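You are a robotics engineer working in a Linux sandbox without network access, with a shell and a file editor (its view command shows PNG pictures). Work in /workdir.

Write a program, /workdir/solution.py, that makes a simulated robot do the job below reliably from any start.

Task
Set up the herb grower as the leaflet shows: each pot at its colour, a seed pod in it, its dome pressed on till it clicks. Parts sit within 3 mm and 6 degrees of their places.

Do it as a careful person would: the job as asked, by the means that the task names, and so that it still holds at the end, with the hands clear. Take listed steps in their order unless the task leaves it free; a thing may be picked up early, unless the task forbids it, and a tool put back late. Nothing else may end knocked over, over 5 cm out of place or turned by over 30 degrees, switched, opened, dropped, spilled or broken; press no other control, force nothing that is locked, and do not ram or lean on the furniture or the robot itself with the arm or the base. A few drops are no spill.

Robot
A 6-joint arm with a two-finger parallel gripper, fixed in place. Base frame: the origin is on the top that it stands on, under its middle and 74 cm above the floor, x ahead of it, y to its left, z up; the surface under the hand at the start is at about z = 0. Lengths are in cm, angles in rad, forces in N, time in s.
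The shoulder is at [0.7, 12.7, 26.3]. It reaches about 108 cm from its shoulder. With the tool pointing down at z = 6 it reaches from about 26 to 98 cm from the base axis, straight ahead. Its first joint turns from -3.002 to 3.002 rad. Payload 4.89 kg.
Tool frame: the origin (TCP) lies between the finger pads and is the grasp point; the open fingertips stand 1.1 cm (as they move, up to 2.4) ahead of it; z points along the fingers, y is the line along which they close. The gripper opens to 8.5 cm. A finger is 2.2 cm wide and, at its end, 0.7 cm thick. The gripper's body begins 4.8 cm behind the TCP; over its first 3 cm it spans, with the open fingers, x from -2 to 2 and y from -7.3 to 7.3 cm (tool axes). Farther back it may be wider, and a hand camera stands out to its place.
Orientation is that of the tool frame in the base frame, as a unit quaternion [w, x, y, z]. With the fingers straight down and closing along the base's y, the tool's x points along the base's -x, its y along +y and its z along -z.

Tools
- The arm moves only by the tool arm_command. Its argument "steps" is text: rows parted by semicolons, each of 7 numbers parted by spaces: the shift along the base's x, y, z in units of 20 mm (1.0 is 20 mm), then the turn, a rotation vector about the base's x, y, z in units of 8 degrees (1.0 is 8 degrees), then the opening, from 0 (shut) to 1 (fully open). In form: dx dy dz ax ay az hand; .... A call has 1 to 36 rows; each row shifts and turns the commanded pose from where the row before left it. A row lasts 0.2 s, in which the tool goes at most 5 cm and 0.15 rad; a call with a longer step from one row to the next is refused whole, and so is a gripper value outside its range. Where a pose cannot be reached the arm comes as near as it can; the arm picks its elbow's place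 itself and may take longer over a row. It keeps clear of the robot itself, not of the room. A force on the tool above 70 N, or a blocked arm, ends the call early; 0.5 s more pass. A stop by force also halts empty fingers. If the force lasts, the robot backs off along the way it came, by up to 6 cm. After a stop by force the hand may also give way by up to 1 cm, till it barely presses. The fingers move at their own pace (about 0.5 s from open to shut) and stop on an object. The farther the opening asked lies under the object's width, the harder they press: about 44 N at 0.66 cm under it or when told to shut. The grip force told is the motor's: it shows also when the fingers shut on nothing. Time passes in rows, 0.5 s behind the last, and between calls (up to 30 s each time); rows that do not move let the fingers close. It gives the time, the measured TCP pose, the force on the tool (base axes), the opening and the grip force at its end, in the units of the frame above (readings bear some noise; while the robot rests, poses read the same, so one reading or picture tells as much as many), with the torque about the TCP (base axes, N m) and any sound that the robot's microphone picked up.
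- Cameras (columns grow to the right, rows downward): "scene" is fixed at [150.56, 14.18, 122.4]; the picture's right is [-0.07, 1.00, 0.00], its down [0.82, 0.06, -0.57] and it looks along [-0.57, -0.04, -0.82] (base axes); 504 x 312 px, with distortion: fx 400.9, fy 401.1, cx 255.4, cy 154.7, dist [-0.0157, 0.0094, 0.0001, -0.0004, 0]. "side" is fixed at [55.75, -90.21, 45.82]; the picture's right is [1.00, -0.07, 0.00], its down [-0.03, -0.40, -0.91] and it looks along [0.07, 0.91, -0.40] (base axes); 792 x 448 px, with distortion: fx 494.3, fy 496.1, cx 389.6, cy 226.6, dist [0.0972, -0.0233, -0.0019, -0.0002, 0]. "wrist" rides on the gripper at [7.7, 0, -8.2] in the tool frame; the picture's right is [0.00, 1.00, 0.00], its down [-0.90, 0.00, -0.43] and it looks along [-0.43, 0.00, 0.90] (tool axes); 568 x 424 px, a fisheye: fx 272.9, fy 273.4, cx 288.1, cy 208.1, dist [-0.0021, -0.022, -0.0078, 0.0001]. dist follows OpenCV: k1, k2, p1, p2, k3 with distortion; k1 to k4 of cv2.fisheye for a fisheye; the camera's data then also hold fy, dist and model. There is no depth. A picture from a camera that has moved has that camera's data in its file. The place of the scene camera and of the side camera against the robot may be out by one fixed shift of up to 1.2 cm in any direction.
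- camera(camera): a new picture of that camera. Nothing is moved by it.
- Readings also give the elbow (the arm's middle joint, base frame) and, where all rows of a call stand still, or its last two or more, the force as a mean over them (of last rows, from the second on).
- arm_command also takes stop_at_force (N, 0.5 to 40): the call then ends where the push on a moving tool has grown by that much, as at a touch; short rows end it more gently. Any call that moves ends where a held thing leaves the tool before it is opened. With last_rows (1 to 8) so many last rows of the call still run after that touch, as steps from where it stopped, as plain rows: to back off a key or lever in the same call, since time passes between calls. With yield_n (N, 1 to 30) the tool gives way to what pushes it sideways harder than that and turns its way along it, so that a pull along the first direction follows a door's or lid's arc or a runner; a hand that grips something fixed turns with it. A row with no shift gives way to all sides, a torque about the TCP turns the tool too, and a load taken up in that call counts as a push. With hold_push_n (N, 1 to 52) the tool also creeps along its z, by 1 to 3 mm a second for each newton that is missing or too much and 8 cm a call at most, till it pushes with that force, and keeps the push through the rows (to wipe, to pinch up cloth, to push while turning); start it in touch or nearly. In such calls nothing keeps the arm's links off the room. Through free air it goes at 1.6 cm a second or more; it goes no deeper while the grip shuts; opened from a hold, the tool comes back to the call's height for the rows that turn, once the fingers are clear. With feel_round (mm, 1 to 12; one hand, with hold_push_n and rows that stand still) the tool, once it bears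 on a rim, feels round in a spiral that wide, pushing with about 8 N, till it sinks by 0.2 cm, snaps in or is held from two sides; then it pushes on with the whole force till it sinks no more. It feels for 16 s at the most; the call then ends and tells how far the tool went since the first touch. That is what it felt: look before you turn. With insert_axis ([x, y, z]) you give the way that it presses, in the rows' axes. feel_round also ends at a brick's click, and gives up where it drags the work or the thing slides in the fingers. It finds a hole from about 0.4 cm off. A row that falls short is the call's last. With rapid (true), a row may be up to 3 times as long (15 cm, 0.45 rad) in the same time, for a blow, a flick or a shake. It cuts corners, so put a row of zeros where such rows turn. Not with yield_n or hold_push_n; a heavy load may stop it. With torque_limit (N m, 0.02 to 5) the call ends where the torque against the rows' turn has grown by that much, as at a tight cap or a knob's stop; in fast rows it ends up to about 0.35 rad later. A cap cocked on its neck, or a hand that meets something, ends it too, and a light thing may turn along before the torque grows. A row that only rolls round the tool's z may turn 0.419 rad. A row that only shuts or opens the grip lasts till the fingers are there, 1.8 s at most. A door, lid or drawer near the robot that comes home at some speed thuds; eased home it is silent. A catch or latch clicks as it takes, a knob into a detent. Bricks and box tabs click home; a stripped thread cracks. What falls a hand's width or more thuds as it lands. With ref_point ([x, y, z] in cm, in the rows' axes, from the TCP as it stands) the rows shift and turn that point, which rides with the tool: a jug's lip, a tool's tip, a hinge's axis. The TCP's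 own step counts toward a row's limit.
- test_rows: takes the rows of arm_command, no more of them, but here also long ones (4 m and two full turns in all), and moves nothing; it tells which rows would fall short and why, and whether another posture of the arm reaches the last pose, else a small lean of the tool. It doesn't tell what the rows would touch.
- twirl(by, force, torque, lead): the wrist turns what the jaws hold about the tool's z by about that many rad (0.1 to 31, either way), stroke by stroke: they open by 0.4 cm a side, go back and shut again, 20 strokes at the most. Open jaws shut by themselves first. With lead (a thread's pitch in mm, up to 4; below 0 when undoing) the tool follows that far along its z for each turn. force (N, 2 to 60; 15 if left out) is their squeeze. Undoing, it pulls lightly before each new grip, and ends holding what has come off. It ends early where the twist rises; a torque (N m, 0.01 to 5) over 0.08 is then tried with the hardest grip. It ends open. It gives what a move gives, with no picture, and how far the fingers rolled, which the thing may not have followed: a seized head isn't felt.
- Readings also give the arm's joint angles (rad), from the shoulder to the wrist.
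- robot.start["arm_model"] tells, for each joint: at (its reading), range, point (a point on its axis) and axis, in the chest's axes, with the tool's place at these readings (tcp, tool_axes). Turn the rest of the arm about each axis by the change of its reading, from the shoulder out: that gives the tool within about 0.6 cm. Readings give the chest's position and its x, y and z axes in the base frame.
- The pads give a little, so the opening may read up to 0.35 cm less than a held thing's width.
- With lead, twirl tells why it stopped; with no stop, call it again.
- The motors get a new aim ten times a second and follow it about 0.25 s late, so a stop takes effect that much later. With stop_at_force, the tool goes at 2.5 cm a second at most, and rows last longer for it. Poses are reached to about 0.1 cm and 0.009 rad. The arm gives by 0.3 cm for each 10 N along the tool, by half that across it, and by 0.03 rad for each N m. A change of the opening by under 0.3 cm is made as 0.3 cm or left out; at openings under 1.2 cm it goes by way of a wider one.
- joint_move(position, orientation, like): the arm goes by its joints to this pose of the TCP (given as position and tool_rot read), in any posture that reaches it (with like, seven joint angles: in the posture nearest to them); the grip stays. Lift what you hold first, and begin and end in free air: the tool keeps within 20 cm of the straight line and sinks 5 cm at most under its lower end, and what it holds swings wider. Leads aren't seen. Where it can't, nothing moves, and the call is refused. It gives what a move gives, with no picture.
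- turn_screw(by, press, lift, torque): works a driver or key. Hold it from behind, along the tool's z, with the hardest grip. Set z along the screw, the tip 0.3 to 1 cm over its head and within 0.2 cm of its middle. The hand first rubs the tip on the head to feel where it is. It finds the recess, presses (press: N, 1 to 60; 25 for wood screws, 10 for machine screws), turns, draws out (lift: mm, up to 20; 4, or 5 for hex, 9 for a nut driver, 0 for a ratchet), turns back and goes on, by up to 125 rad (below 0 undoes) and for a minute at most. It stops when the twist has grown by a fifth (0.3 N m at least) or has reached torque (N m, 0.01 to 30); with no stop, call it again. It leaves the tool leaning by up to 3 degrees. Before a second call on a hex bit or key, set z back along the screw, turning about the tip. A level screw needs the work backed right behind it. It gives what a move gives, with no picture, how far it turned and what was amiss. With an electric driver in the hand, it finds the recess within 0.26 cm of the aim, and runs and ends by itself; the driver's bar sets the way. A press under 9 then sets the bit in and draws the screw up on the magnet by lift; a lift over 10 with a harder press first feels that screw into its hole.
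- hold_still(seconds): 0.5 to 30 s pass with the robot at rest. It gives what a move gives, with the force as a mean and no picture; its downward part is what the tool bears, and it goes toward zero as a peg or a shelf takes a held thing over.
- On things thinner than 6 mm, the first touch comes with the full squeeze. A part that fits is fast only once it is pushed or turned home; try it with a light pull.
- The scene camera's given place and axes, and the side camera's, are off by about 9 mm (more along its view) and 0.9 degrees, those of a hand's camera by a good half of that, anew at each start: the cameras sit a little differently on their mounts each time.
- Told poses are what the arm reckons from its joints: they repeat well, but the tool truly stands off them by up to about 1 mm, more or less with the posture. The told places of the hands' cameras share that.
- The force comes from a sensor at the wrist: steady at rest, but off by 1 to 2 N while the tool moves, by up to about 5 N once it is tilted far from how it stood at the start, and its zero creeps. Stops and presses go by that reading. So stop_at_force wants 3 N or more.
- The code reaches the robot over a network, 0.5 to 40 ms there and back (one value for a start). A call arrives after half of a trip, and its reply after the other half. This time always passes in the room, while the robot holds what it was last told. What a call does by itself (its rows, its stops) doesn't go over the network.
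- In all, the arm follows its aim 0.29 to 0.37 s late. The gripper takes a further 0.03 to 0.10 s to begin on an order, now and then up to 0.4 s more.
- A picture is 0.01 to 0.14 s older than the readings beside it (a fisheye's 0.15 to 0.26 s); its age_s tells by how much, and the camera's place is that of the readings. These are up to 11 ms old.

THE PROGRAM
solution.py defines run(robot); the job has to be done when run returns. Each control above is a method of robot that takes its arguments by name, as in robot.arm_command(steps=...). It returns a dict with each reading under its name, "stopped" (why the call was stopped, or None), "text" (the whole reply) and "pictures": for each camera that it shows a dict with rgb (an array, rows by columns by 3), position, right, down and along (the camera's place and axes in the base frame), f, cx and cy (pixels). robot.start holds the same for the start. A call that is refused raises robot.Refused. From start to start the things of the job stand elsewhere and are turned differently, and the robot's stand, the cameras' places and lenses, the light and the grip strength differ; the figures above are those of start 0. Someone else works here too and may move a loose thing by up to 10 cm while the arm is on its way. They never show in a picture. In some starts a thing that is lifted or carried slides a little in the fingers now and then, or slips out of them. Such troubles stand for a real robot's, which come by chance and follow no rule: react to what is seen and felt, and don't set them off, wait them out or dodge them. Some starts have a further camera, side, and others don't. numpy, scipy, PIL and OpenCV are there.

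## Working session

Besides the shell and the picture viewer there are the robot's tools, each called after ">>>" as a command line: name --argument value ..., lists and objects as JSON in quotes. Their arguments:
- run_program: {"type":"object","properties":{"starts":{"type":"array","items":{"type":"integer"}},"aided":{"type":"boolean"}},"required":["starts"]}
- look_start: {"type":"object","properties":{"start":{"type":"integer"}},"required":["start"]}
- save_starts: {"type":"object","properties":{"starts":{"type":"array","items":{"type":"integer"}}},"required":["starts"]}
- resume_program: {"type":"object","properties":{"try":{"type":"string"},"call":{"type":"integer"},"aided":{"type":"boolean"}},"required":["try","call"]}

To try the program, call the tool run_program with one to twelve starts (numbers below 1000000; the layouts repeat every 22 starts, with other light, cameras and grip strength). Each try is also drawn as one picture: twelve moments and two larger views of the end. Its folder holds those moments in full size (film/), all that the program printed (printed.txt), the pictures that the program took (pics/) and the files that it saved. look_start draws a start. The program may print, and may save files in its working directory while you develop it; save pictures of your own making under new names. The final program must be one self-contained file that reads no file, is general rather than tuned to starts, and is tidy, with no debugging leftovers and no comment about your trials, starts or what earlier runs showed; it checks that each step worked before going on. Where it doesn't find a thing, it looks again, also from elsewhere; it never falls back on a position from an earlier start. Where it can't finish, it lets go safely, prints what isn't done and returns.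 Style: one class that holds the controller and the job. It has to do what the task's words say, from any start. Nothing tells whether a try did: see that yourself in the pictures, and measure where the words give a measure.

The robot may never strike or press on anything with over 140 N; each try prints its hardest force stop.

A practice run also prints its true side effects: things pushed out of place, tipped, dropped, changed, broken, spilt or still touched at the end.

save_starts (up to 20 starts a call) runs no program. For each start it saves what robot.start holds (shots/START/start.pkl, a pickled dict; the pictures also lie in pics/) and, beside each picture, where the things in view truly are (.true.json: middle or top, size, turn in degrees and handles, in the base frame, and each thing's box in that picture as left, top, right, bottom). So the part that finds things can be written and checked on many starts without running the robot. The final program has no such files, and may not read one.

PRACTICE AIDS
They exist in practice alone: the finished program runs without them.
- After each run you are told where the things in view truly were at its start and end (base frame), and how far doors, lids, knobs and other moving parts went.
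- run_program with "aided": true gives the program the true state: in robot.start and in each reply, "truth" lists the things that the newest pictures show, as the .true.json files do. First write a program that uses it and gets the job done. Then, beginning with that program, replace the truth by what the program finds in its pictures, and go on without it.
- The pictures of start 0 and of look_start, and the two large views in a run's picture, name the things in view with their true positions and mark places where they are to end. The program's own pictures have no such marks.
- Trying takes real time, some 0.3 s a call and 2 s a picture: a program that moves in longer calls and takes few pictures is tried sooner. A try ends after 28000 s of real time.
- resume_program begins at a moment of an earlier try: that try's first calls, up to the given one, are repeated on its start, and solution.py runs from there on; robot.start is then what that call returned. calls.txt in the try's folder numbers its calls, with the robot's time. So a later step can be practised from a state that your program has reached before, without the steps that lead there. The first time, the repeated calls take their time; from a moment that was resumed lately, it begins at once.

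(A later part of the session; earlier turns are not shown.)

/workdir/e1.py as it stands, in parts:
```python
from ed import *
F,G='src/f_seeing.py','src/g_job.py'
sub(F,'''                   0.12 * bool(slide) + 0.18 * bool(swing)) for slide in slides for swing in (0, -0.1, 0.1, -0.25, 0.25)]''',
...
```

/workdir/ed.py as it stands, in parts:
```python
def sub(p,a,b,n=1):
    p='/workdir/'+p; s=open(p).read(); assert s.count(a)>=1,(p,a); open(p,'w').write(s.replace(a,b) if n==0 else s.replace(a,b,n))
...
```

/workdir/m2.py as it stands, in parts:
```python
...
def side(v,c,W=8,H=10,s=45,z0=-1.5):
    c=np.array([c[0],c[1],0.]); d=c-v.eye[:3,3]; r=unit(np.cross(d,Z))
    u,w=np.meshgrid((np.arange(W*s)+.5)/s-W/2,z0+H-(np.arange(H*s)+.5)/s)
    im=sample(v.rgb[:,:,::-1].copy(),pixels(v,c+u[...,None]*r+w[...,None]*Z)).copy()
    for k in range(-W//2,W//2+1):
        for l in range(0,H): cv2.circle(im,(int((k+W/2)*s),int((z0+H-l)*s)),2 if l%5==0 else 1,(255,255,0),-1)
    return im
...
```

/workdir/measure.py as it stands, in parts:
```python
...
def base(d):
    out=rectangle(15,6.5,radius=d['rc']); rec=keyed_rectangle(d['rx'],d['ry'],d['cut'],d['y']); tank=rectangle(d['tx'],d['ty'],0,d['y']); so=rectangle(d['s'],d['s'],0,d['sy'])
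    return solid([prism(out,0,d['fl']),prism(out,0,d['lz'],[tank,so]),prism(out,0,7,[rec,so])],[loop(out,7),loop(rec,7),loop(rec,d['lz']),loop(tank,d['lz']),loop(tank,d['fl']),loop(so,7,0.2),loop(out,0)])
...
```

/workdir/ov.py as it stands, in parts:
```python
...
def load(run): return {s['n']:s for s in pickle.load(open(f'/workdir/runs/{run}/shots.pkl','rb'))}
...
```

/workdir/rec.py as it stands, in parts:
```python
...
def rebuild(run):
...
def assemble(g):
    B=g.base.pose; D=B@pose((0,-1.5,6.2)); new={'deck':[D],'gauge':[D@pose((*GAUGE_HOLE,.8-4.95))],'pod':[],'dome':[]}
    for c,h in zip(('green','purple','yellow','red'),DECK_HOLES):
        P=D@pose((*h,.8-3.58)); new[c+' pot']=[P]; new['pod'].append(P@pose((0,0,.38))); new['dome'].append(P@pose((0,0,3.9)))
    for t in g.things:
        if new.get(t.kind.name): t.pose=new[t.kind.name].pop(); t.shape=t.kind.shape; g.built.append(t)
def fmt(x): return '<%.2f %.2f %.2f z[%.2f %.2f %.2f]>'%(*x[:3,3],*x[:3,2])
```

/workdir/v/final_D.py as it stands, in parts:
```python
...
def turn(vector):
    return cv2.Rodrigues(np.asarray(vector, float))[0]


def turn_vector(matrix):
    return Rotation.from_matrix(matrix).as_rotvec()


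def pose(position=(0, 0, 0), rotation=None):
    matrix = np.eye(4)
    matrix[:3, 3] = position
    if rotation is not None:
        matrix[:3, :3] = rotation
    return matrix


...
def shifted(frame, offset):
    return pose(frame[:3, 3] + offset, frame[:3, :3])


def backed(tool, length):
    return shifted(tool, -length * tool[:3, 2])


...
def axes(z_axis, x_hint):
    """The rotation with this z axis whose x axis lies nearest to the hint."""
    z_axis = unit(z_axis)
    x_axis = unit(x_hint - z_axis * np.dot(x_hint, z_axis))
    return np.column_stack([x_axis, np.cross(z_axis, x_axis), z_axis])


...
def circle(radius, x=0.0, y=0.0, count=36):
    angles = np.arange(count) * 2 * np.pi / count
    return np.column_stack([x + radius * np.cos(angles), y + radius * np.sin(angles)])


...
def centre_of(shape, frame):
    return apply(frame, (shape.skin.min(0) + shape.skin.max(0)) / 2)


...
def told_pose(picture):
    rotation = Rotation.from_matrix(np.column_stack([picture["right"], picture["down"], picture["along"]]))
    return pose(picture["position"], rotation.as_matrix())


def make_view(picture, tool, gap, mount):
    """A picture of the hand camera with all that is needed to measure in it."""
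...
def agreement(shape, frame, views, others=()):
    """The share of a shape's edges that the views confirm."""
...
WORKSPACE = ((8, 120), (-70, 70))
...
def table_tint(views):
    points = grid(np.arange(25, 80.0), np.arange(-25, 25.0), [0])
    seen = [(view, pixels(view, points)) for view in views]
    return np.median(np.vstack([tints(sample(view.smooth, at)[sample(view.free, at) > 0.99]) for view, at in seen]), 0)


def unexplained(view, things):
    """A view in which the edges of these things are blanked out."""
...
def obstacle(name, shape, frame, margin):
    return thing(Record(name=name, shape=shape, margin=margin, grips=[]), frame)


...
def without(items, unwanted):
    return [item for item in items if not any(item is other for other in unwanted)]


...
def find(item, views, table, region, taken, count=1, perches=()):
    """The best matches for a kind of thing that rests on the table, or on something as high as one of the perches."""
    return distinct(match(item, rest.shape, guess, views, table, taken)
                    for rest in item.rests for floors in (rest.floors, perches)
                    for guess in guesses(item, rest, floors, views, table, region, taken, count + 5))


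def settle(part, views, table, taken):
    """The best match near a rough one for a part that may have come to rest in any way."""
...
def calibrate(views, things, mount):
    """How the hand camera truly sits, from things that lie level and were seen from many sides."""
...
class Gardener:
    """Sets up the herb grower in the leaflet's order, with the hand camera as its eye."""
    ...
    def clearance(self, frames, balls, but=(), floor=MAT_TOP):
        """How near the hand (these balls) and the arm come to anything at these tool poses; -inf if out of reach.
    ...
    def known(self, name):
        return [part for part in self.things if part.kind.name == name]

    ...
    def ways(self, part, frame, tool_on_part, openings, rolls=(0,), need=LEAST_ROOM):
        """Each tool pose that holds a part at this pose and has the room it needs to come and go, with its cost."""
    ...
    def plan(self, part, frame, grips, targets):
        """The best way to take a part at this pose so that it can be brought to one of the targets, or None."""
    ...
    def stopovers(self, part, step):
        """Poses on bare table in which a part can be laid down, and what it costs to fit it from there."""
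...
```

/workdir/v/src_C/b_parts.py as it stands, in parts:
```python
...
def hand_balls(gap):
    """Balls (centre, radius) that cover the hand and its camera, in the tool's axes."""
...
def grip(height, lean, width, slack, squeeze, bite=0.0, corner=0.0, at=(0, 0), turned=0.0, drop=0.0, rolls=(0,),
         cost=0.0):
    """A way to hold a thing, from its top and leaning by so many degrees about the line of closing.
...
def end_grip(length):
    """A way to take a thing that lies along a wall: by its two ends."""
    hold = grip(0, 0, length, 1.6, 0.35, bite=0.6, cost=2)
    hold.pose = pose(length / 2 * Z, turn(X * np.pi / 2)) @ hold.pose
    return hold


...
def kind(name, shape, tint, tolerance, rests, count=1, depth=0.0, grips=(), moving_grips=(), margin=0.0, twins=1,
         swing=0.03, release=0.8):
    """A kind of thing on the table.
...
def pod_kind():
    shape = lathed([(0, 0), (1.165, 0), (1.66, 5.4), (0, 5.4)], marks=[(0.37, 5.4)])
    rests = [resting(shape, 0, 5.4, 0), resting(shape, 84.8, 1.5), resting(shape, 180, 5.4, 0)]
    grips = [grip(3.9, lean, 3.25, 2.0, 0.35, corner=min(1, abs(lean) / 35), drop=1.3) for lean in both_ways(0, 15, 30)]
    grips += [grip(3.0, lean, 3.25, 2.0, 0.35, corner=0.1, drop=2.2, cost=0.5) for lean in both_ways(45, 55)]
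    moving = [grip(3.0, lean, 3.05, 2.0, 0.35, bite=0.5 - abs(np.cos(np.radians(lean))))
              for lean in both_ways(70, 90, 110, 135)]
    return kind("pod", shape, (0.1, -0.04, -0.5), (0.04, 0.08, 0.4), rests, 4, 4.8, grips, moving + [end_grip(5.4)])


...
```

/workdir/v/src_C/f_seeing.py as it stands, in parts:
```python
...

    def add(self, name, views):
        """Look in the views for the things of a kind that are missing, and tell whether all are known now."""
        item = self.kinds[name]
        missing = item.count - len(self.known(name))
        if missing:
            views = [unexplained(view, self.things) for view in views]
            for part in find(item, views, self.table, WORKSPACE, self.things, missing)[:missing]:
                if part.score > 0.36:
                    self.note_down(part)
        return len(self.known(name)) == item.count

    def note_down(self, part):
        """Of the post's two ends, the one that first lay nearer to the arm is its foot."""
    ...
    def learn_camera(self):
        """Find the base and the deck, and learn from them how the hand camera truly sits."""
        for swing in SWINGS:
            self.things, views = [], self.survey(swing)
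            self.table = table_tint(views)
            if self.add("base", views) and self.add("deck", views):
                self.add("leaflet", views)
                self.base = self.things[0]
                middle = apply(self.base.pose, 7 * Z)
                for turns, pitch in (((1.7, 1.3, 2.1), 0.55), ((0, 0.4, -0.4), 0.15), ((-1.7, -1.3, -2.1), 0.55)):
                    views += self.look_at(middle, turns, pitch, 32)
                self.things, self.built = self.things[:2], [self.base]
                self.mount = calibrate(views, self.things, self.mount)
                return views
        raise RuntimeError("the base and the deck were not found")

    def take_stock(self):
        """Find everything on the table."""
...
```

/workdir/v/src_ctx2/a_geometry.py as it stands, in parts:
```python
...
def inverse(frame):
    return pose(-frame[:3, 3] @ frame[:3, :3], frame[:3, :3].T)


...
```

View /workdir/v/m.png

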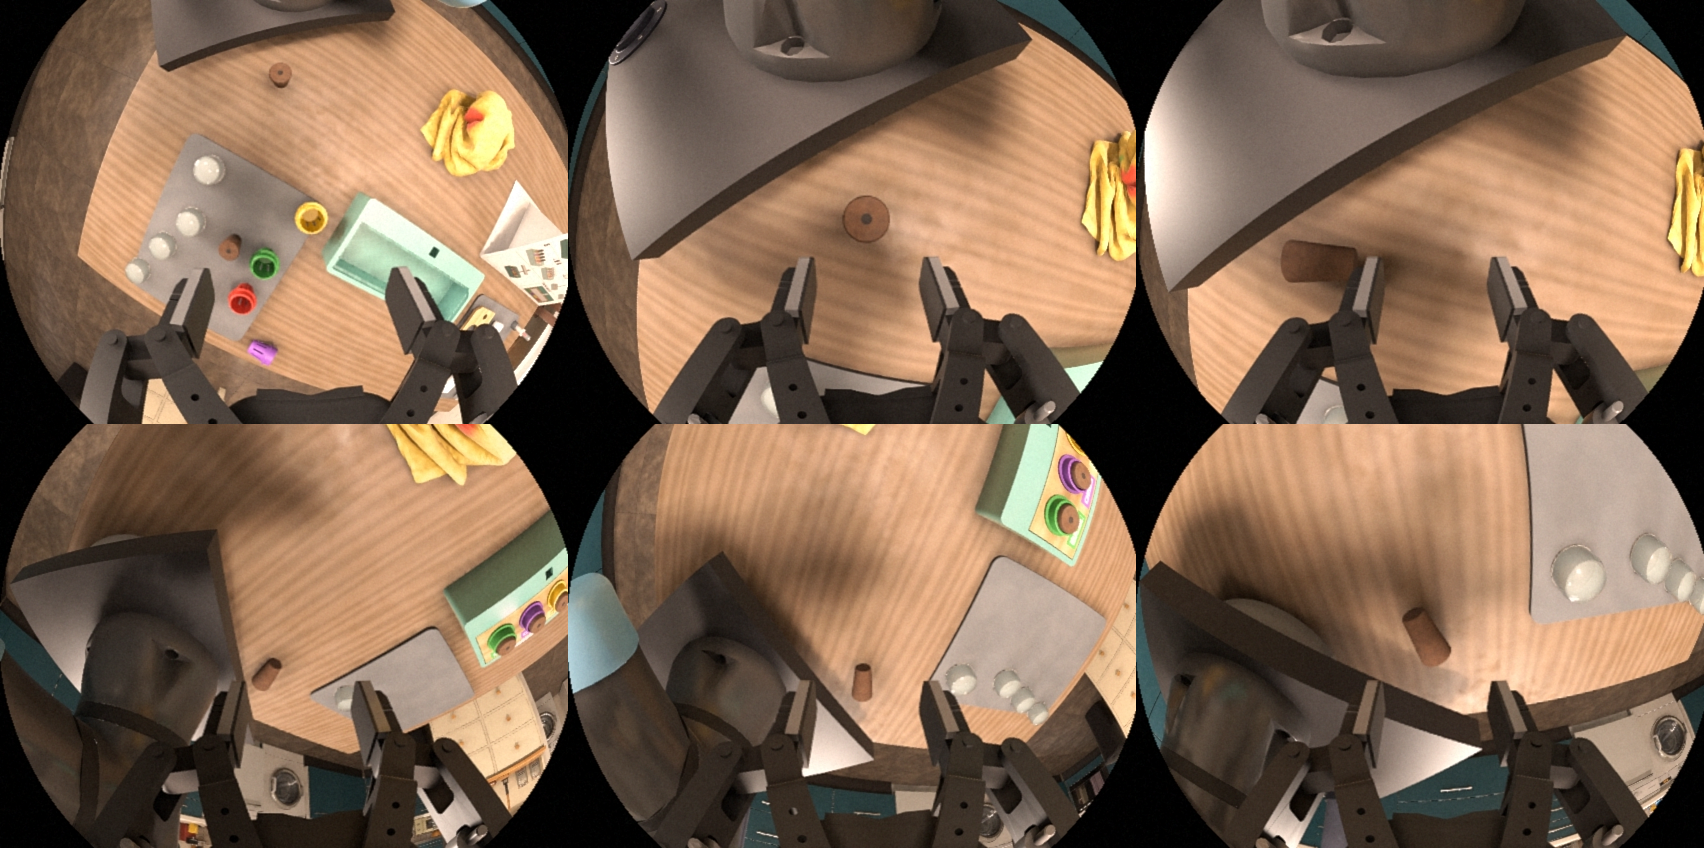

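```bash
cd /workdir && cat > t62.py <<'EOF'
from rec import *
import time
g,V=rebuild('033_start528')
print([(t.kind.name,fmt(t.pose)) for t in g.things if t.kind.name in('pod','heap')])
B=g.base.pose; D=B@pose((0,-1.5,6.2))
pods=sorted(g.known('pod'),key=lambda t:t.pose[0,3]); pod=pods[0]
doms=g.known('dome'); keep=[(d,d.pose.copy()) for d in doms]
assemble(g)
for d,P in keep: d.pose=P; g.built=without(g.built,[d])
g.things=without(g.things,[pod]); g.built=without(g.built,[pod])
vs=[V(n) for n in (329,332,337,340,343,348)]
item=g.kinds['pod']
r=find(item,vs,g.table,[(0,40),(-35,5)],g.things)
p=settle(r[0],vs,g.table,g.things); print(fmt(p.pose),p.score)
pickle.dump(p.pose,open('v/pod528.pkl','wb'))
g.things.append(p)
for hold in item.grips+item.moving_grips:
    out=[]
    for roll in hold.rolls:
        tool=p.pose@pose(rotation=turn(Z*roll))@hold.pose
        if tool[2,2]>-.25 or abs(tool[2,1])>.35+abs(roll): continue
        path=[tool,backed(tool,2),backed(tool,7),shifted(tool,3*Z)]
        out.append((round(roll,2),np.round(tool[:3,2],2).tolist(),round(g.clearance(path,hand_balls(hold.opening),[p],0),2)))
    w=g.ways(p,p.pose,hold.pose,(hold.width,hold.opening),hold.rolls)
    print(np.round(hold.pose[:3,2],2),len(w))
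EOF
python3 t62.py > v/t62.txt 2>&1 &
cat > t63.py <<'EOF'
import sys
from rec import *
for run in sys.argv[1:]:
    st=pickle.load(open('shots/%d/start.pkl'%(int(run.split('start')[1])%22),'rb'))
    g=Gardener(Record(start=st))
    def V(n,gap=8.5):
        f=f'runs/{run}/pics/{n:03d}_wrist.json'; d=json.load(open(f)); d['rgb']=cv2.imread(f[:-4]+'png')[...,::-1]
        return make_view(d,told_pose(d)@inverse(g.camera_in_tool),gap,g.mount)
    ns=sorted(int(f.split('/')[-1].split('_')[0]) for f in glob.glob(f'runs/{run}/pics/*wrist.json'))[1:]
    views=[V(n) for n in ns[:10]]
    tb=table_tint(views); th=[]; out=run
    for name in ('base','deck','leaflet'):
        r=find(g.kinds[name],[unexplained(v,th) for v in views],tb,WORKSPACE,th,1)
        th.append(r[0]); out+=' %s %.2f/%.2f'%(name,r[0].score,r[1].score if len(r)>1 else 0)
    if '544' not in run: views+=[V(n) for n in ns[10:13]]
    m=calibrate(views,th[:2],np.eye(4))
    print(out,'after',[round(agreement(t.shape,t.pose,views),2) for t in th[:2]],np.round(m[:3,3],2),np.round(np.degrees(turn_vector(m[:3,:3])),2),fmt(th[0].pose),flush=True)
EOF
time python3 t63.py 033_start544 033_start535 033_start548 033_start530; wait; cat v/t62.txt; grep -n "^def grip" -A32 src/b_parts.py
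```

```text
033_start544 base 0.28/0.19 deck 0.55/0.41 leaflet 0.42/0.26 after [np.float64(0.75), np.float64(0.76)] [-0.41  0.23 -1.24] [ 0.58 -0.36  0.78] <48.95 3.23 0.00 z[-0.00 -0.00 1.00]>
033_start535 base 0.58/0.30 deck 0.56/0.43 leaflet 0.62/0.41 after [np.float64(0.75), np.float64(0.73)] [ 0.44 -0.3   0.09] [ 0.14  0.96 -0.32] <55.48 9.11 -0.00 z[0.00 -0.00 1.00]>
033_start548 base 0.49/0.31 deck 0.54/0.44 leaflet 0.58/0.33 after [np.float64(0.74), np.float64(0.73)] [-0.09  0.18  0.26] [ 0.75 -0.37 -0.42] <55.29 8.61 -0.00 z[0.00 0.00 1.00]>
033_start530 base 0.40/0.28 deck 0.41/0.31 leaflet 0.46/0.26 after [np.float64(0.75), np.float64(0.75)] [-0.08 -0.13  1.4 ] [-0.23 -0.29 -0.  ] <48.80 2.10 -0.00 z[-0.00 0.00 1.00]>
[('heap', '<36.55 26.78 0.00 z[0.00 0.00 1.00]>'), ('pod', '<56.28 -34.96 0.84 z[-0.00 0.01 1.00]>'), ('pod', '<51.66 -29.24 0.77 z[0.00 0.01 1.00]>'), ('pod', '<44.11 -20.05 0.79 z[-0.00 -0.00 1.00]>'), ('pod', '<20.42 -5.67 0.05 z[0.01 0.01 1.00]>')]
<18.83 -11.21 1.15 z[-0.50 -0.86 0.08]> 0.6278637546049955
[ 0.5   0.   -0.87] 0
[ 0.26  0.   -0.97] 0
[ 0.  0. -1.] 0
[-0.26  0.   -0.97] 0
[-0.5   0.   -0.87] 0
[ 0.82  0.   -0.57] 0
[ 0.71  0.   -0.71] 0
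[-0.71  0.   -0.71] 0
[-0.82  0.   -0.57] 0
[0.71 0.   0.71] 0
[0.94 0.   0.34] 0
[ 1.  0. -0.] 0
[ 0.94  0.   -0.34] 0
[-0.94  0.   -0.34] 0
[-1.  0. -0.] 0
[-0.94  0.    0.34] 0
[-0.71  0.    0.71] 0
[ 0.  1. -0.] 0
100:def grip(height, lean, width, slack, squeeze, bite=0.0, corner=0.0, at=(0, 0), turned=0.0, drop=0.0, rolls=(0,),
101-         cost=0.0):
102-    """A way to hold a thing, from its top and leaning by so many degrees about the line of closing.
103-
104-    The point at this height lies bite behind the fingertips, and corner tells how far towards the pads' lower corner.
105-    The thing is let go drop above its seat. The closing fingers may roll it by any of rolls."""
106-    lean = np.radians(lean)
107-    rotation = turn(Z * turned) @ turn(Y * lean) @ np.diag([-1.0, 1, -1])
108-    pad = (-1.1 * corner * np.sign(lean), 0, fingertip(width) - bite)
109-    rise = 0 if bite else 1.1 * (1 - corner) * abs(np.sin(lean))
110-    return Record(pose=pose((*at, height + rise) - rotation @ pad, rotation), width=width, shut=width - squeeze,
111-                  opening=min(width + slack, FULL_GAP), drop=drop, rolls=rolls, cost=cost, lean=lean)
112-
113-
114-def end_grip(length):
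115-    """A way to take a thing that lies along a wall: by its two ends."""
116-    hold = grip(0, 0, length, 1.6, 0.35, bite=0.6, cost=2)
117-    hold.pose = pose(length / 2 * Z, turn(X * np.pi / 2)) @ hold.pose
118-    return hold
119-
120-
121-def spins(count):
122-    return [pose(rotation=turn(Z * 2 * np.pi * k / count)) for k in range(count)]
123-
124-
125-def both_ways(*leans):
126-    return sorted({side * lean for lean in leans for side in (-1, 1)})
127-
128-
129-def kind(name, shape, tint, tolerance, rests, count=1, depth=0.0, grips=(), moving_grips=(), margin=0.0, twins=1,
130-         swing=0.03, release=0.8):
131-    """A kind of thing on the table.
132-
real	0m44.570s
user	0m43.765s
sys	0m0.189s
```

```bash
cd /workdir && sed -n 129,152p src/b_parts.py; cat > t64.py <<'EOF'
from rec import *
g,V=rebuild('033_start528')
pods=sorted(g.known('pod'),key=lambda t:t.pose[0,3]); pod=pods[0]
doms=g.known('dome'); keep=[(d,d.pose.copy()) for d in doms]
assemble(g)
for d,P in keep: d.pose=P; g.built=without(g.built,[d])
g.built=without(g.built,[pod]); p=pod; p.pose=pickle.load(open('v/pod528.pkl','rb'))
item=p.kind
frame=pose(p.pose[:3,3],axes(p.pose[:3,2],Z))
for hold in item.grips+item.moving_grips:
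    out=[]
    for tw in item.twins:
        tool=frame@tw@hold.pose
        if tool[2,2]>-.25 or abs(tool[2,1])>.35: continue
        path=[tool,backed(tool,2),backed(tool,7),shifted(tool,3*Z)]
        c=g.clearance(path,hand_balls(hold.opening),[p],0)
        st=g.stand; g.stand=obstacle('s',st.shape,pose((-100,0,0)),.5); c2=g.clearance(path,hand_balls(hold.opening),[p],0); g.stand=st
        out.append('z%s x%s %.2f/%.2f'%(np.round(tool[:3,2],2).tolist(),np.round(tool[:2,0],1).tolist(),c,c2))
    print(round(np.degrees(hold.lean)),out)
EOF
python3 t64.py
```

```text
def kind(name, shape, tint, tolerance, rests, count=1, depth=0.0, grips=(), moving_grips=(), margin=0.0, twins=1,
         swing=0.03, release=0.8):
    """A kind of thing on the table.

    Tint is its colour against the table's: logarithms of red and blue over green, and of the brightness. Depth is how
    far it goes in from the rim of its seat. Moving grips serve only to lay it down elsewhere. It looks the same in so
    many twin poses about its z. Swing is how far it commonly turns between the pads. Release is how much wider the
    fingers open to leave it."""
    return Record(name=name, shape=shape, tint=np.array(tint), tolerance=np.array(tolerance), rests=rests, count=count,
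                  depth=depth, grips=list(grips), moving_grips=list(moving_grips), margin=margin, swing=swing,
                  release=release, twins=spins(24 if shape.round else twins))


def pot_kind(colour, tint):
    profile = [(0, 0), (1.517, 0), (1.965, 3.58), (2.45, 3.58), (2.45, 3.86), (2.03, 3.86), (2.03, 5.2), (0, 5.2)]
    shape = lathed(profile, marks=[(1.78, 5.2)])
    rests = [resting(shape, 0, 4.8, 0), resting(shape, 75.4, 2.2), resting(shape, 180, 5.2, 0)]
    grips = [grip(4.0, lean, 4.06, 2.0, 0.35, corner=min(1, abs(lean) / 35), drop=0.4)
             for lean in both_ways(0, 15, 30, 40, 50)]
    moving = [grip(height, lean, width, slack, 0.4, bite=0.4, cost=cost)
              for lean in both_ways(50, 75, 100, 125, 140, 165)
              for height, width, slack, cost in ((1.8, 3.7, 2.0, 0), (1.0, 3.5, 0.9, 1))]
    return kind(colour + " pot", shape, tint, (0.2, 0.25, 0.9), rests, 1, 3.58, grips, moving + [end_grip(5.2)])

-30 ['z[0.3, 0.78, -0.55] x[0.5, 0.4] -5.60/-0.70', 'z[0.41, 0.71, -0.57] x[0.3, 0.5] -6.00/0.03', 'z[0.52, 0.65, -0.55] x[0.1, 0.6] -5.81/-0.70']
-15 ['z[0.41, 0.85, -0.33] x[0.4, 0.2] -5.20/-1.76', 'z[0.47, 0.82, -0.34] x[0.2, 0.3] -5.40/-1.81', 'z[0.53, 0.78, -0.33] x[-0.1, 0.4] -5.80/-1.76']
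0 []
15 ['z[0.47, 0.82, -0.34] x[-0.2, -0.3] -inf/-inf', 'z[0.53, 0.78, -0.33] x[0.1, -0.4] -6.44/-6.44', 'z[0.41, 0.85, -0.33] x[-0.4, -0.2] -6.44/-6.44']
30 ['z[0.41, 0.71, -0.57] x[-0.3, -0.5] -inf/-inf', 'z[0.52, 0.65, -0.55] x[-0.1, -0.6] -5.81/-3.01', 'z[0.3, 0.78, -0.55] x[-0.5, -0.4] -5.60/-3.01']
-55 ['z[0.07, 0.55, -0.83] x[0.6, 0.7] -4.60/0.40', 'z[0.25, 0.44, -0.86] x[0.4, 0.7] -5.80/1.16', 'z[0.44, 0.34, -0.83] x[0.3, 0.8] -inf/-inf']
-45 ['z[0.16, 0.65, -0.74] x[0.5, 0.6] -5.00/0.20', 'z[0.32, 0.56, -0.76] x[0.4, 0.7] -6.00/0.96', 'z[0.48, 0.47, -0.74] x[0.2, 0.7] -6.40/0.20']
45 ['z[0.32, 0.56, -0.76] x[-0.4, -0.7] -inf/-inf', 'z[0.48, 0.47, -0.74] x[-0.2, -0.7] -6.40/0.20', 'z[0.16, 0.65, -0.74] x[-0.5, -0.6] -5.00/0.20']
55 ['z[0.25, 0.44, -0.86] x[-0.4, -0.7] -inf/-inf', 'z[0.44, 0.34, -0.83] x[-0.3, -0.8] -inf/-inf', 'z[0.07, 0.55, -0.83] x[-0.6, -0.7] -4.60/0.40']
-135 ['z[-0.54, -0.57, -0.62] x[0.2, 0.7] -inf/-inf', 'z[-0.38, -0.66, -0.65] x[0.3, 0.6] -inf/-inf', 'z[-0.22, -0.75, -0.62] x[0.5, 0.5] -inf/-inf']
-110 ['z[-0.42, -0.24, -0.88] x[0.4, 0.8] -inf/-inf', 'z[-0.21, -0.36, -0.91] x[0.5, 0.8] -inf/-inf', 'z[0.0, -0.48, -0.88] x[0.5, 0.7] -inf/-inf']
-90 ['z[-0.26, 0.06, -0.96] x[0.5, 0.9] -inf/-inf', 'z[-0.04, -0.07, -1.0] x[0.5, 0.9] -inf/-inf', 'z[0.19, -0.2, -0.96] x[0.5, 0.9] -inf/-inf']
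-70 ['z[-0.08, 0.35, -0.93] x[0.6, 0.8] -3.20/0.49', 'z[0.13, 0.23, -0.96] x[0.5, 0.8] -inf/-inf', 'z[0.34, 0.11, -0.93] x[0.4, 0.9] -inf/-inf']
70 ['z[0.13, 0.23, -0.96] x[-0.5, -0.8] -inf/-inf', 'z[0.34, 0.11, -0.93] x[-0.4, -0.9] -inf/-inf', 'z[-0.08, 0.35, -0.93] x[-0.6, -0.8] -3.20/0.49']
90 ['z[-0.04, -0.07, -1.0] x[-0.5, -0.9] -inf/-inf', 'z[0.19, -0.2, -0.96] x[-0.5, -0.9] -inf/-inf', 'z[-0.26, 0.06, -0.96] x[-0.5, -0.9] -inf/-inf']
110 ['z[-0.21, -0.36, -0.91] x[-0.5, -0.8] -inf/-inf', 'z[0.0, -0.48, -0.88] x[-0.5, -0.7] -inf/-inf', 'z[-0.42, -0.24, -0.88] x[-0.4, -0.8] -inf/-inf']
135 ['z[-0.38, -0.66, -0.65] x[-0.3, -0.6] -inf/-inf', 'z[-0.22, -0.75, -0.62] x[-0.5, -0.5] -inf/-inf', 'z[-0.54, -0.57, -0.62] x[-0.2, -0.7] -inf/-inf']
0 ['z[-0.85, 0.46, -0.26] x[0.2, -0.2] -inf/-inf', 'z[-0.77, 0.4, -0.5] x[0.4, -0.3] -3.80/-3.80', 'z[-0.64, 0.3, -0.7] x[0.6, -0.4] -2.72/-2.72', 'z[-0.47, 0.19, -0.86] x[0.7, -0.5] -0.85/0.41', 'z[-0.26, 0.06, -0.96] x[0.8, -0.5] -inf/-inf', 'z[-0.04, -0.07, -1.0] x[0.9, -0.5] -inf/-inf', 'z[0.19, -0.2, -0.96] x[0.8, -0.5] -inf/-inf', 'z[0.4, -0.31, -0.86] x[0.8, -0.4] -inf/-inf', 'z[0.58, -0.4, -0.7] x[0.6, -0.3] -inf/-inf', 'z[0.73, -0.47, -0.5] x[0.5, -0.2] -inf/-inf', 'z[0.83, -0.5, -0.26] x[0.3, -0.1] -inf/-inf']
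```

```bash
cd /workdir && cp -r src v/src_D && python3 - <<'EOF'
from ed import sub
sub('src/b_parts.py','''def end_grip(length):
    """A way to take a thing that lies along a wall: by its two ends."""
    hold = grip(0, 0, length, 1.6, 0.35, bite=0.6, cost=2)
    hold.pose = pose(length / 2 * Z, turn(X * np.pi / 2)) @ hold.pose
    return hold
''','''def end_grips(length):
    """Ways to take a thing that lies along a wall: by its two ends, with the camera to either side."""
    holds = [grip(0, 0, length, 1.6, 0.35, bite=0.6, turned=turned, cost=2) for turned in (0, np.pi)]
    for hold in holds:
        hold.pose = pose(length / 2 * Z, turn(X * np.pi / 2)) @ hold.pose
    return holds
''')
sub('src/b_parts.py','moving + [end_grip(5.2)]','moving + end_grips(5.2)')
sub('src/b_parts.py','moving + [end_grip(5.4)]','moving + end_grips(5.4)')
sub('src/f_seeing.py','''    def add(self, name, views):
''','''    def add(self, name, views, least=0.36):
''')
sub('src/f_seeing.py','''                if part.score > 0.36:
                    self.note_down(part)
        return len''','''                if part.score > least:
                    self.note_down(part)
        return len''')
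sub('src/f_seeing.py','''        """Find the base and the deck, and learn from them how the hand camera truly sits."""
''','''        """Find the base and the deck, and learn from them how the hand camera truly sits. Till that is known the
        views do not quite agree, so a weak match is taken, and checked afterwards."""
''')
sub('src/f_seeing.py','''            if self.add("base", views) and self.add("deck", views):
                self.add("leaflet", views)
''','''            if self.add("base", views, 0.15) and self.add("deck", views, 0.15):
                self.add("leaflet", views, 0.15)
''')
sub('src/f_seeing.py','''                self.mount = calibrate(views, self.things, self.mount)
                return views
''','''                self.mount = calibrate(views, self.things, self.mount)
                if min(agreement(part.shape, part.pose, views) for part in self.things) > 0.55:
                    return views
                self.mount = np.eye(4)
''')
EOF
python3 t64.py | tail -2
cat > t65.py <<'EOF'
from rec import *
import time
g,V=rebuild('033_start528')
pods=sorted(g.known('pod'),key=lambda t:t.pose[0,3]); pod=pods[0]
doms=g.known('dome'); keep=[(d,d.pose.copy()) for d in doms]
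assemble(g)
for d,P in keep: d.pose=P; g.built=without(g.built,[d])
seat=pod.pose.copy()
g.built=without(g.built,[pod]); p=pod; p.pose=pickle.load(open('v/pod528.pkl','rb'))
item=p.kind
pot=min([t for t in g.things if t.kind.name.endswith('pot')],key=lambda t:np.linalg.norm(t.pose[:3,3]-seat[:3,3]))
step=Record(name='pod',support=pot,place=pose((0,0,.38)),rim=np.array([0,0,5.18]),extent=8)
t=time.time(); T=g.stopovers(p,step); print(len(T),time.time()-t)
pl=g.plan(p,p.pose,item.grips+item.moving_grips,T); print(pl and (pl.cost,fmt(pl.tool),pl.tool[:3,0]),time.time()-t)
for x in (16.5,18,20,22):
  for y in (-18,-12,-6,0,6,12):
    row=''
    for yaw in np.arange(12)*np.pi/6:
        F=pose(rotation=turn(Z*yaw))@item.rests[1].pose; F=shifted(F,np.array([x,y,0])-centre_of(p.shape,F)*(1,1,0))
        ok=[bool(g.ways(p,F,h.pose,(h.width,h.opening),h.rolls)) for h in (item.grips+item.moving_grips)[::-1]]
        row+='#' if any(ok[1:]) else '+' if ok[0] else '.'
    print(x,y,row,flush=True)
EOF
time python3 t65.py
```

```text
0 ['z[-0.85, 0.46, -0.26] x[0.2, -0.2] -inf/-inf', 'z[-0.77, 0.4, -0.5] x[0.4, -0.3] -3.80/-3.80', 'z[-0.64, 0.3, -0.7] x[0.6, -0.4] -2.72/-2.72', 'z[-0.47, 0.19, -0.86] x[0.7, -0.5] -0.85/0.41', 'z[-0.26, 0.06, -0.96] x[0.8, -0.5] -inf/-inf', 'z[-0.04, -0.07, -1.0] x[0.9, -0.5] -inf/-inf', 'z[0.19, -0.2, -0.96] x[0.8, -0.5] -inf/-inf', 'z[0.4, -0.31, -0.86] x[0.8, -0.4] -inf/-inf', 'z[0.58, -0.4, -0.7] x[0.6, -0.3] -inf/-inf', 'z[0.73, -0.47, -0.5] x[0.5, -0.2] -inf/-inf', 'z[0.83, -0.5, -0.26] x[0.3, -0.1] -inf/-inf']
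0 ['z[-0.85, 0.46, -0.26] x[-0.2, 0.2] -2.69/-2.69', 'z[-0.77, 0.4, -0.5] x[-0.4, 0.3] -0.92/-0.92', 'z[-0.64, 0.3, -0.7] x[-0.6, 0.4] -0.85/0.22', 'z[-0.47, 0.19, -0.86] x[-0.7, 0.5] -0.85/0.41', 'z[-0.26, 0.06, -0.96] x[-0.8, 0.5] -inf/-inf', 'z[-0.04, -0.07, -1.0] x[-0.9, 0.5] -inf/-inf', 'z[0.19, -0.2, -0.96] x[-0.8, 0.5] -inf/-inf', 'z[0.4, -0.31, -0.86] x[-0.8, 0.4] -inf/-inf', 'z[0.58, -0.4, -0.7] x[-0.6, 0.3] -inf/-inf', 'z[0.73, -0.47, -0.5] x[-0.5, 0.2] -inf/-inf', 'z[0.83, -0.5, -0.26] x[-0.3, 0.1] -inf/-inf']
9 3.1988565921783447
None 3.237203598022461
16.5 -18 #.....#.....
16.5 -12 #.....#.....
16.5 -6 #.....#.....
16.5 0 #.....#.....
16.5 6 #.....#.....
16.5 12 ##..#.#...+.
18 -18 ##.#.###.###
18 -12 ##.#.###..##
18 -6 ##...###..##
18 0 ###..###..##
18 6 ###..###..##
18 12 ########.++#
20 -18 ############
20 -12 ############
20 -6 ############
20 0 ############
20 6 #########+##
20 12 #.##########
22 -18 ############
22 -12 ############
22 -6 ############
22 0 ############
22 6 ############
22 12 ############
real	0m14.724s
user	0m14.821s
sys	0m0.136s
```

```bash
cd /workdir && time python3 t63.py 033_start533 033_start538 033_start540 032_start513 2>&1 | tail; ls runs | tail -50 | tr '\n' ' '; cat t56.py | head -60
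```

```text
033_start533 base 0.46/0.25 deck 0.68/0.52 leaflet 0.51/0.36 after [np.float64(0.76), np.float64(0.73)] [-0.26  0.47 -0.97] [-0.17 -0.32  0.32] <53.30 4.78 -0.00 z[0.00 0.00 1.00]>
033_start538 base 0.59/0.22 deck 0.58/0.45 leaflet 0.53/0.32 after [np.float64(0.74), np.float64(0.74)] [ 0.09  0.67 -0.05] [ 0.22 -0.07  0.36] <52.29 5.65 -0.00 z[0.00 0.00 1.00]>
033_start540 base 0.60/0.29 deck 0.61/0.44 leaflet 0.59/0.38 after [np.float64(0.69), np.float64(0.64)] [ 0.93  0.52 -0.57] [-0.13 -0.29 -0.34] <49.05 -0.05 -0.00 z[-0.00 0.00 1.00]>
032_start513 base 0.63/0.30 deck 0.65/0.49 leaflet 0.79/0.39 after [np.float64(0.75), np.float64(0.7)] [ 0.28 -0.07 -0.31] [-0.44 -0.37  0.19] <55.56 9.07 -0.00 z[-0.00 -0.00 1.00]>
026_start465 026_start466 026_start469 026_start471 026_start475 026_start476 026_start479 026_start480 026_start481 026_start483 027_start427 028_start427 029_start484 029_start486 029_start488 029_start489 029_start490 029_start492 029_start494 029_start496 029_start499 029_start500 029_start501 029_start504 030_start499 031_start499 032_start507 032_start509 032_start510 032_start513 032_start515 032_start517 032_start519 032_start520 032_start523 032_start524 032_start525 032_start527 033_start524 033_start528 033_start530 033_start533 033_start534 033_start535 033_start536 033_start538 033_start540 033_start543 033_start544 033_start548 import numpy as np
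# base x y yaw | deck | gauge | pots g p y r | pods (any order) | post | lamp | lamp z
D={484:"56.3 8.7 45 57.4 7.6 66.6 15.7 49.4 .6 53.8 4.9 57.9 9.2 62.2 13.4 57.9 9.3 53.7 4.9 62.2 13.4 49.5 .6 53.2 11.8 55.6 9.5 22.2",
486:"48.8 2.1 45 49.8 1 59 9.1 41.9 -5.9 46.1 -1.6 50.3 2.6 54.5 7 45.9 -1.6 41.9 -5.9 54.6 7.1 50.3 2.6 45.7 5.2 48 2.9 22.2",
488:"52.8 5.8 -64 51.5 5.1 56 -6.3 47.7 14.9 50.3 9.5 52.9 4 55.5 -1.4 47.6 14.8 50.4 9.5 55.5 -1.4 52.8 4 56.8 7.7 53.9 6.2 22.2",
489:"53.3 4.7 41 54.3 3.6 64 11 46 -2.8 50.4 1.2 54.9 5.2 59.5 9.1 50.6 1.1 45.8 -2.8 59.5 9.2 55 5.3 50.4 8 52.6 5.5 22.2",
490:"58 8.3 43 59.1 7.2 68.5 15 50.9 .7 55.3 4.8 59.6 8.9 64 13 55.2 4.7 59.8 8.7 64 12.8 50.9 .6 55 11.5 57.3 9.2 22.2",
492:"49.7 2.5 -51 48.5 1.5 55.7 -8.4 42.4 10.2 46.2 5.6 50 .8 53.8 -3.8 49.9 .7 42.3 10.3 53.7 -3.9 46.2 5.7 53.1 5.3 50.6 3.2 22.2",
494:"52.3 5.7 45 53.4 4.6 62.5 12.6 45.4 -2.2 49.6 2 53.9 6.3 58.1 10.5 49.5 1.9 45.4 -2.3 58 10.5 53.8 6.2 49.2 8.8 51.6 6.5 22.2",
496:"49 -.1 42 50.1 -1.1 59.6 6.5 41.9 -7.6 46.2 -3.5 50.7 .4 55.1 4.4 46.1 -3.6 41.9 -7.7 55 4.4 50.7 .4 46.1 3.2 48.3 .8 22.2",
499:"54.1 4.8 41 55.1 3.6 64.8 11.1 46.7 -2.7 51.2 1.3 55.6 5.2 60.2 9.2 55.6 5.1 46.8 -2.7 60.1 9.2 51 1.3 51.1 8 53.3 5.6 22.4",
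500:"48.9 3.2 -30 48.1 1.9 58.4 -4.9 39.5 7.9 44.6 4.9 49.9 1.8 55.1 -1.1 39.4 7.9 49.9 1.7 54.9 -1.1 44.4 4.9 51.1 7 49.4 4.2 22.2",
501:"56.3 7.6 41 57.3 6.5 67.1 13.9 48.9 .3 53.3 4.2 57.9 8.1 62.5 12 48.8 .3 53.3 4.3 62.4 12 57.9 8 53.4 10.9 55.6 8.4 22.2",
504:"55.3 8.6 44 56.3 7.5 65.7 15.3 48.2 .8 52.5 4.9 56.9 9 61.2 13.2 52.4 5 56.8 9 61.2 13.2 48 .8 52.2 11.8 54.5 9.4 22.2"}
def report(D):
  for k,s in D.items():
    v=np.array(s.split(),float); b,a=v[:2],np.radians(v[2]); R=np.array([[np.cos(a),-np.sin(a)],[np.sin(a),np.cos(a)]])
    P=(v[3:-1].reshape(-1,2)-b)@R
    pots=np.array([(-10.5+6*i,-.7) for i in range(4)])
    n=np.linalg.norm
    pods=n(P[2:6,None]-P[6:10],axis=2).min(1).max()
    print(k,'deck %.2f gauge %.2f pots %.2f pods-in-pot %.2f'%(n(P[0]-(0,-1.5)),n(P[1]-(12.2,-2.3)),n(P[2:6]-pots,axis=1).max(),pods),'post',(P[10]-(0,4.6)).round(2),'%.2f'%n(P[10]-(0,4.6)),'lamp',(P[11]-(0,1.555)).round(2),'z',v[-1])
if __name__=='__main__': report(D)
real	0m45.824s
user	0m45.914s
sys	0m0.374s
```

```bash
cd /workdir && ls runs/03[23]_*/pics/000_side.png | wc -l; python3 - <<'EOF'
import cv2,numpy as np,glob,json
fs=sorted(glob.glob('runs/03[23]_*/pics/000_side.png'))[:6]
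ims=[]
for f in fs:
    d=json.load(open(f[:-3]+'json')); im=cv2.imread(f)
    R=np.array([d['right'],d['down'],d['along']]); 
    def px(P):
        q=R@(np.array(P,float)-d['position']); 
        return cv2.projectPoints(q[None],np.zeros(3),np.zeros(3),np.array([[d['f'],0,d['cx']],[0,d['fy'],d['cy']],[0,0,1.]]),np.array(d['dist'],float))[0].ravel()
    c=px((5,-15,5)); x0,y0=int(max(0,c[0]-90)),int(max(0,c[1]-70))
    crop=cv2.resize(im[y0:y0+130,x0:x0+180],None,fx=3,fy=3,interpolation=cv2.INTER_CUBIC)
    for P in [(15,-21,0),(15,-21,6.5),(15,-21,10.6),(15,13,0),(15,13,10.6),(10,-21,0),(5,-21,0)]:
        cv2.circle(crop,tuple(int(v) for v in (px(P)-(x0,y0))*3),2,(0,255,0),-1)
    out=np.zeros((390,540,3),np.uint8); out[:crop.shape[0],:crop.shape[1]]=crop
    ims.append(np.uint8(255*(out/255.)**.7))
cv2.imwrite('v/m.png',np.vstack([np.hstack(ims[:3]),np.hstack(ims[3:6])]))
EOF
```

```text
24
```

View /workdir/v/m.png

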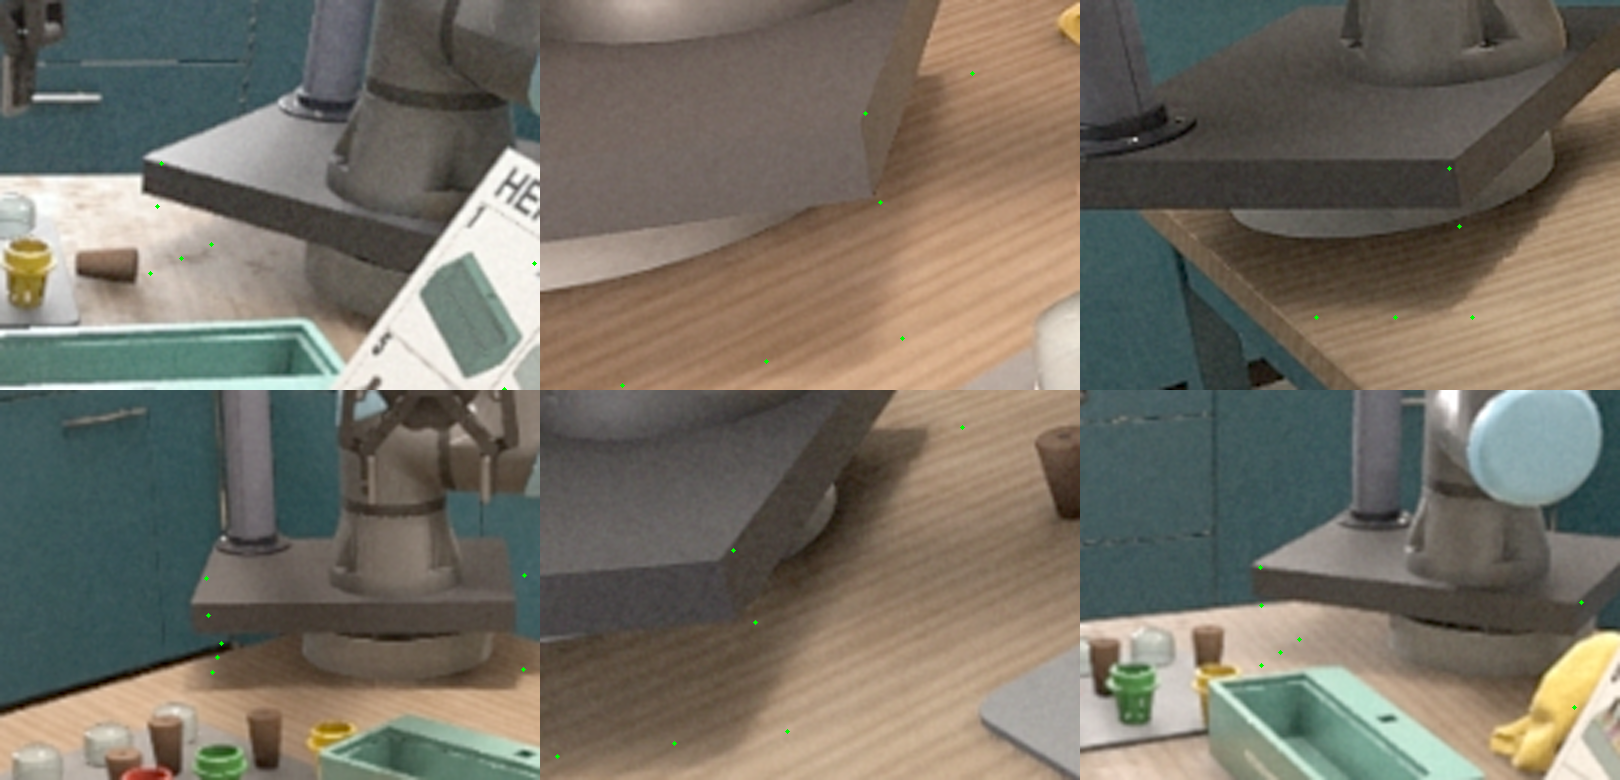

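```bash
cd /workdir && grep -n "^def circle" -A5 src/a_geometry.py; grep -n "^def prism" -A12 src/a_geometry.py; grep -n "^def solid" -A32 src/a_geometry.py;  grep -n "^def block_edges" -A8 src/a_geometry.py; grep -n "self.stand" src/*.py; cat t60.py; cat build.sh
```

```text
104:def circle(radius, x=0.0, y=0.0, count=36):
105-    angles = np.arange(count) * 2 * np.pi / count
106-    return np.column_stack([x + radius * np.cos(angles), y + radius * np.sin(angles)])
107-
108-
109-def plane_field(outline, holes=(), cell=0.04):
125:def prism(outline, bottom, top, holes=(), cell=0.04):
126-    flat = plane_field(outline, holes, cell)
127-
128-    def field(points):
129-        across = flat(points[..., 0], points[..., 1])
130-        along = np.abs(points[..., 2] - (bottom + top) / 2) - (top - bottom) / 2
131-        return np.minimum(np.maximum(across, along), 0) + np.hypot(np.maximum(across, 0), np.maximum(along, 0))
132-    return field
133-
134-
135-def line(start, end, step=0.4):
136-    """Samples of a straight edge: rows of point and tangent."""
137-    start, end = np.asarray(start, float), np.asarray(end, float)
160:def solid(fields, edges, **more):
161-    """A shape made of prisms, with the edges that it shows."""
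162-    edges = np.vstack(edges)
163-    return Record(field=lambda points: np.minimum.reduce([field(points) for field in fields]),
164-                  edges=lambda eye: edges, skin=edges[::3, :3], round=False,
165-                  reach=np.linalg.norm(edges[:, :3], axis=1).max(), **more)
166-
167-
168-def lathed(profile, marks=(), count=40, **more):
169-    """A shape turned about z from a profile of (radius, height); marks are rings painted on it."""
170-    profile = np.array(profile, float)
171-    flat = plane_field(np.vstack([profile, profile[::-1] * (-1, 1)]), cell=0.02)
172-    along = unit(np.diff(profile, axis=0))
173-    normals = np.column_stack([along[:, 1], -along[:, 0]])
174-    sharp = np.sum(along[1:] * along[:-1], axis=1) < 0.8
175-    spokes, rings = ring(1, 0, count)[:, :3], [ring(*joint, count) for joint in profile[1:-1]]
176-
177-    def edges(eye):
178-        facing = (normals[:, :1] * (spokes @ eye - profile[:-1, :1]) + normals[:, 1:] * (eye[2] - profile[:-1, 1:])) > 0
179-        found = [ring(*mark, count // 2) for mark in marks]
180-        for k, joint in enumerate(rings):
181-            found.append(joint[(facing[k] | facing[k + 1]) if sharp[k] else (facing[k] != facing[k + 1])])
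182-        for (r0, z0), (r1, z1), normal in zip(profile[:-1], profile[1:], normals):
183-            if normal[0] > 0.05:
184-                cosine = (r0 - normal[1] / normal[0] * (eye[2] - z0)) / (np.hypot(*eye[:2]) + 1e-9)
185-                for side in (-1, 1) if abs(cosine) < 1 else ():
186-                    spoke = heading(bearing(eye) + side * np.arccos(cosine))
187-                    found.append(line(spoke * r0 + Z * z0, spoke * r1 + Z * z1, 0.25))
188-        return np.vstack(found)
189-
190-    skin = np.vstack([joint[::3, :3] for joint in rings])
191-    return Record(field=lambda points: flat(np.hypot(points[..., 0], points[..., 1]), points[..., 2]),
192-                  edges=edges, skin=skin, round=True, reach=np.linalg.norm(skin, axis=1).max(), **more)
156:def block_edges(outline, bottom, top, step=0.4):
157-    return [loop(outline, bottom, step), loop(outline, top, step), uprights(outline, bottom, top, step)]
158-
159-
160-def solid(fields, edges, **more):
161-    """A shape made of prisms, with the edges that it shows."""
162-    edges = np.vstack(edges)
163-    return Record(field=lambda points: np.minimum.reduce([field(points) for field in fields]),
164-                  edges=lambda eye: edges, skin=edges[::3, :3], round=False,
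src/e_arm.py:24:        self.stand = obstacle("stand", stand_shape(), pose(), 0.5)
src/e_arm.py:96:        for other in [self.stand] + without(self.things, but):
src/e_arm.py:97:            near = hand if other is self.stand else whole
from rec import *
class Mock:
    def __init__(s,g): s.g=g; s.gap=1.6; s.grip=30
    def arm_command(s,steps,**k):
        T=s.g.tool.copy(); R=np.array([r.split() for r in steps.split(';')],float)
        for r in R: T=pose(T[:3,3]+2*r[:3],turn(np.radians(8*r[3:6]))@T[:3,:3])
        if R[-1,6]*8.5>1.7: s.gap,s.grip=R[-1,6]*8.5,0
        x,y,z,w=Rotation.from_matrix(T[:3,:3]).as_quat(); print('   ',len(R),fmt(T),k)
        return dict(position=T[:3,3],tool_rot=[w,x,y,z],finger_gap=s.gap,gripper_force=s.grip,stopped=None)
for case in ('lay','back','leave'):
    g,V=rebuild('032_start524'); assemble(g); g.robot=Mock(g); g.lose=lambda p:print('    lose',fmt(p.pose))
    post=g.known('post')[0]; post.pose=pickle.load(open('v/p524.pkl','rb'))@pose(POST_LENGTH*Z,turn(X*np.pi)); g.track(post,[V(n) for n in (508,511,514)])
    step=Record(name='post',support=g.base,place=pose((*SOCKET,3.5)),rim=np.array((*SOCKET,7)),extent=8)
    T=g.stopovers(post,step); p=g.plan(post,post.pose,post.kind.grips+post.kind.moving_grips,T)
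    post.in_hand=g.centred_in_hand(p.hold,pose((0,0,-.13))); post.hold=p.hold; post.taken_at=p.tool; g.held=post
    g.tool=shifted(p.tool,4*Z) if case=='lay' else V(527).tool; g.gap,g.squeeze,g.opening=1.6,30,.7; print(case)
    if case=='lay': g.lay_down(T)
    if case=='back': g.stopovers=lambda *a:[]; g.free_hand(step)
    if case=='leave': g.leave()
    print('    held',g.held)
#!/bin/bash
# ./build.sh -> development build with logging; ./build.sh final -> the plain program
cd /workdir; cat src/*.py > solution.py
if [ "$1" = final ]; then python3 - <<'P'
import re
s=open('solution.py').read()
s=s.replace('\n    def note(self, *words):\n        pass\n','')
s=re.sub(r'(?m)^ *(self\.note\(|part\.terms =).*\n','',s); s=re.sub(r'\n{4,}','\n\n\n',s)
open('solution.py','w').write(s)
P
else cat dev.py >> solution.py; fi; python3 -m py_compile solution.py && wc -l solution.py
```

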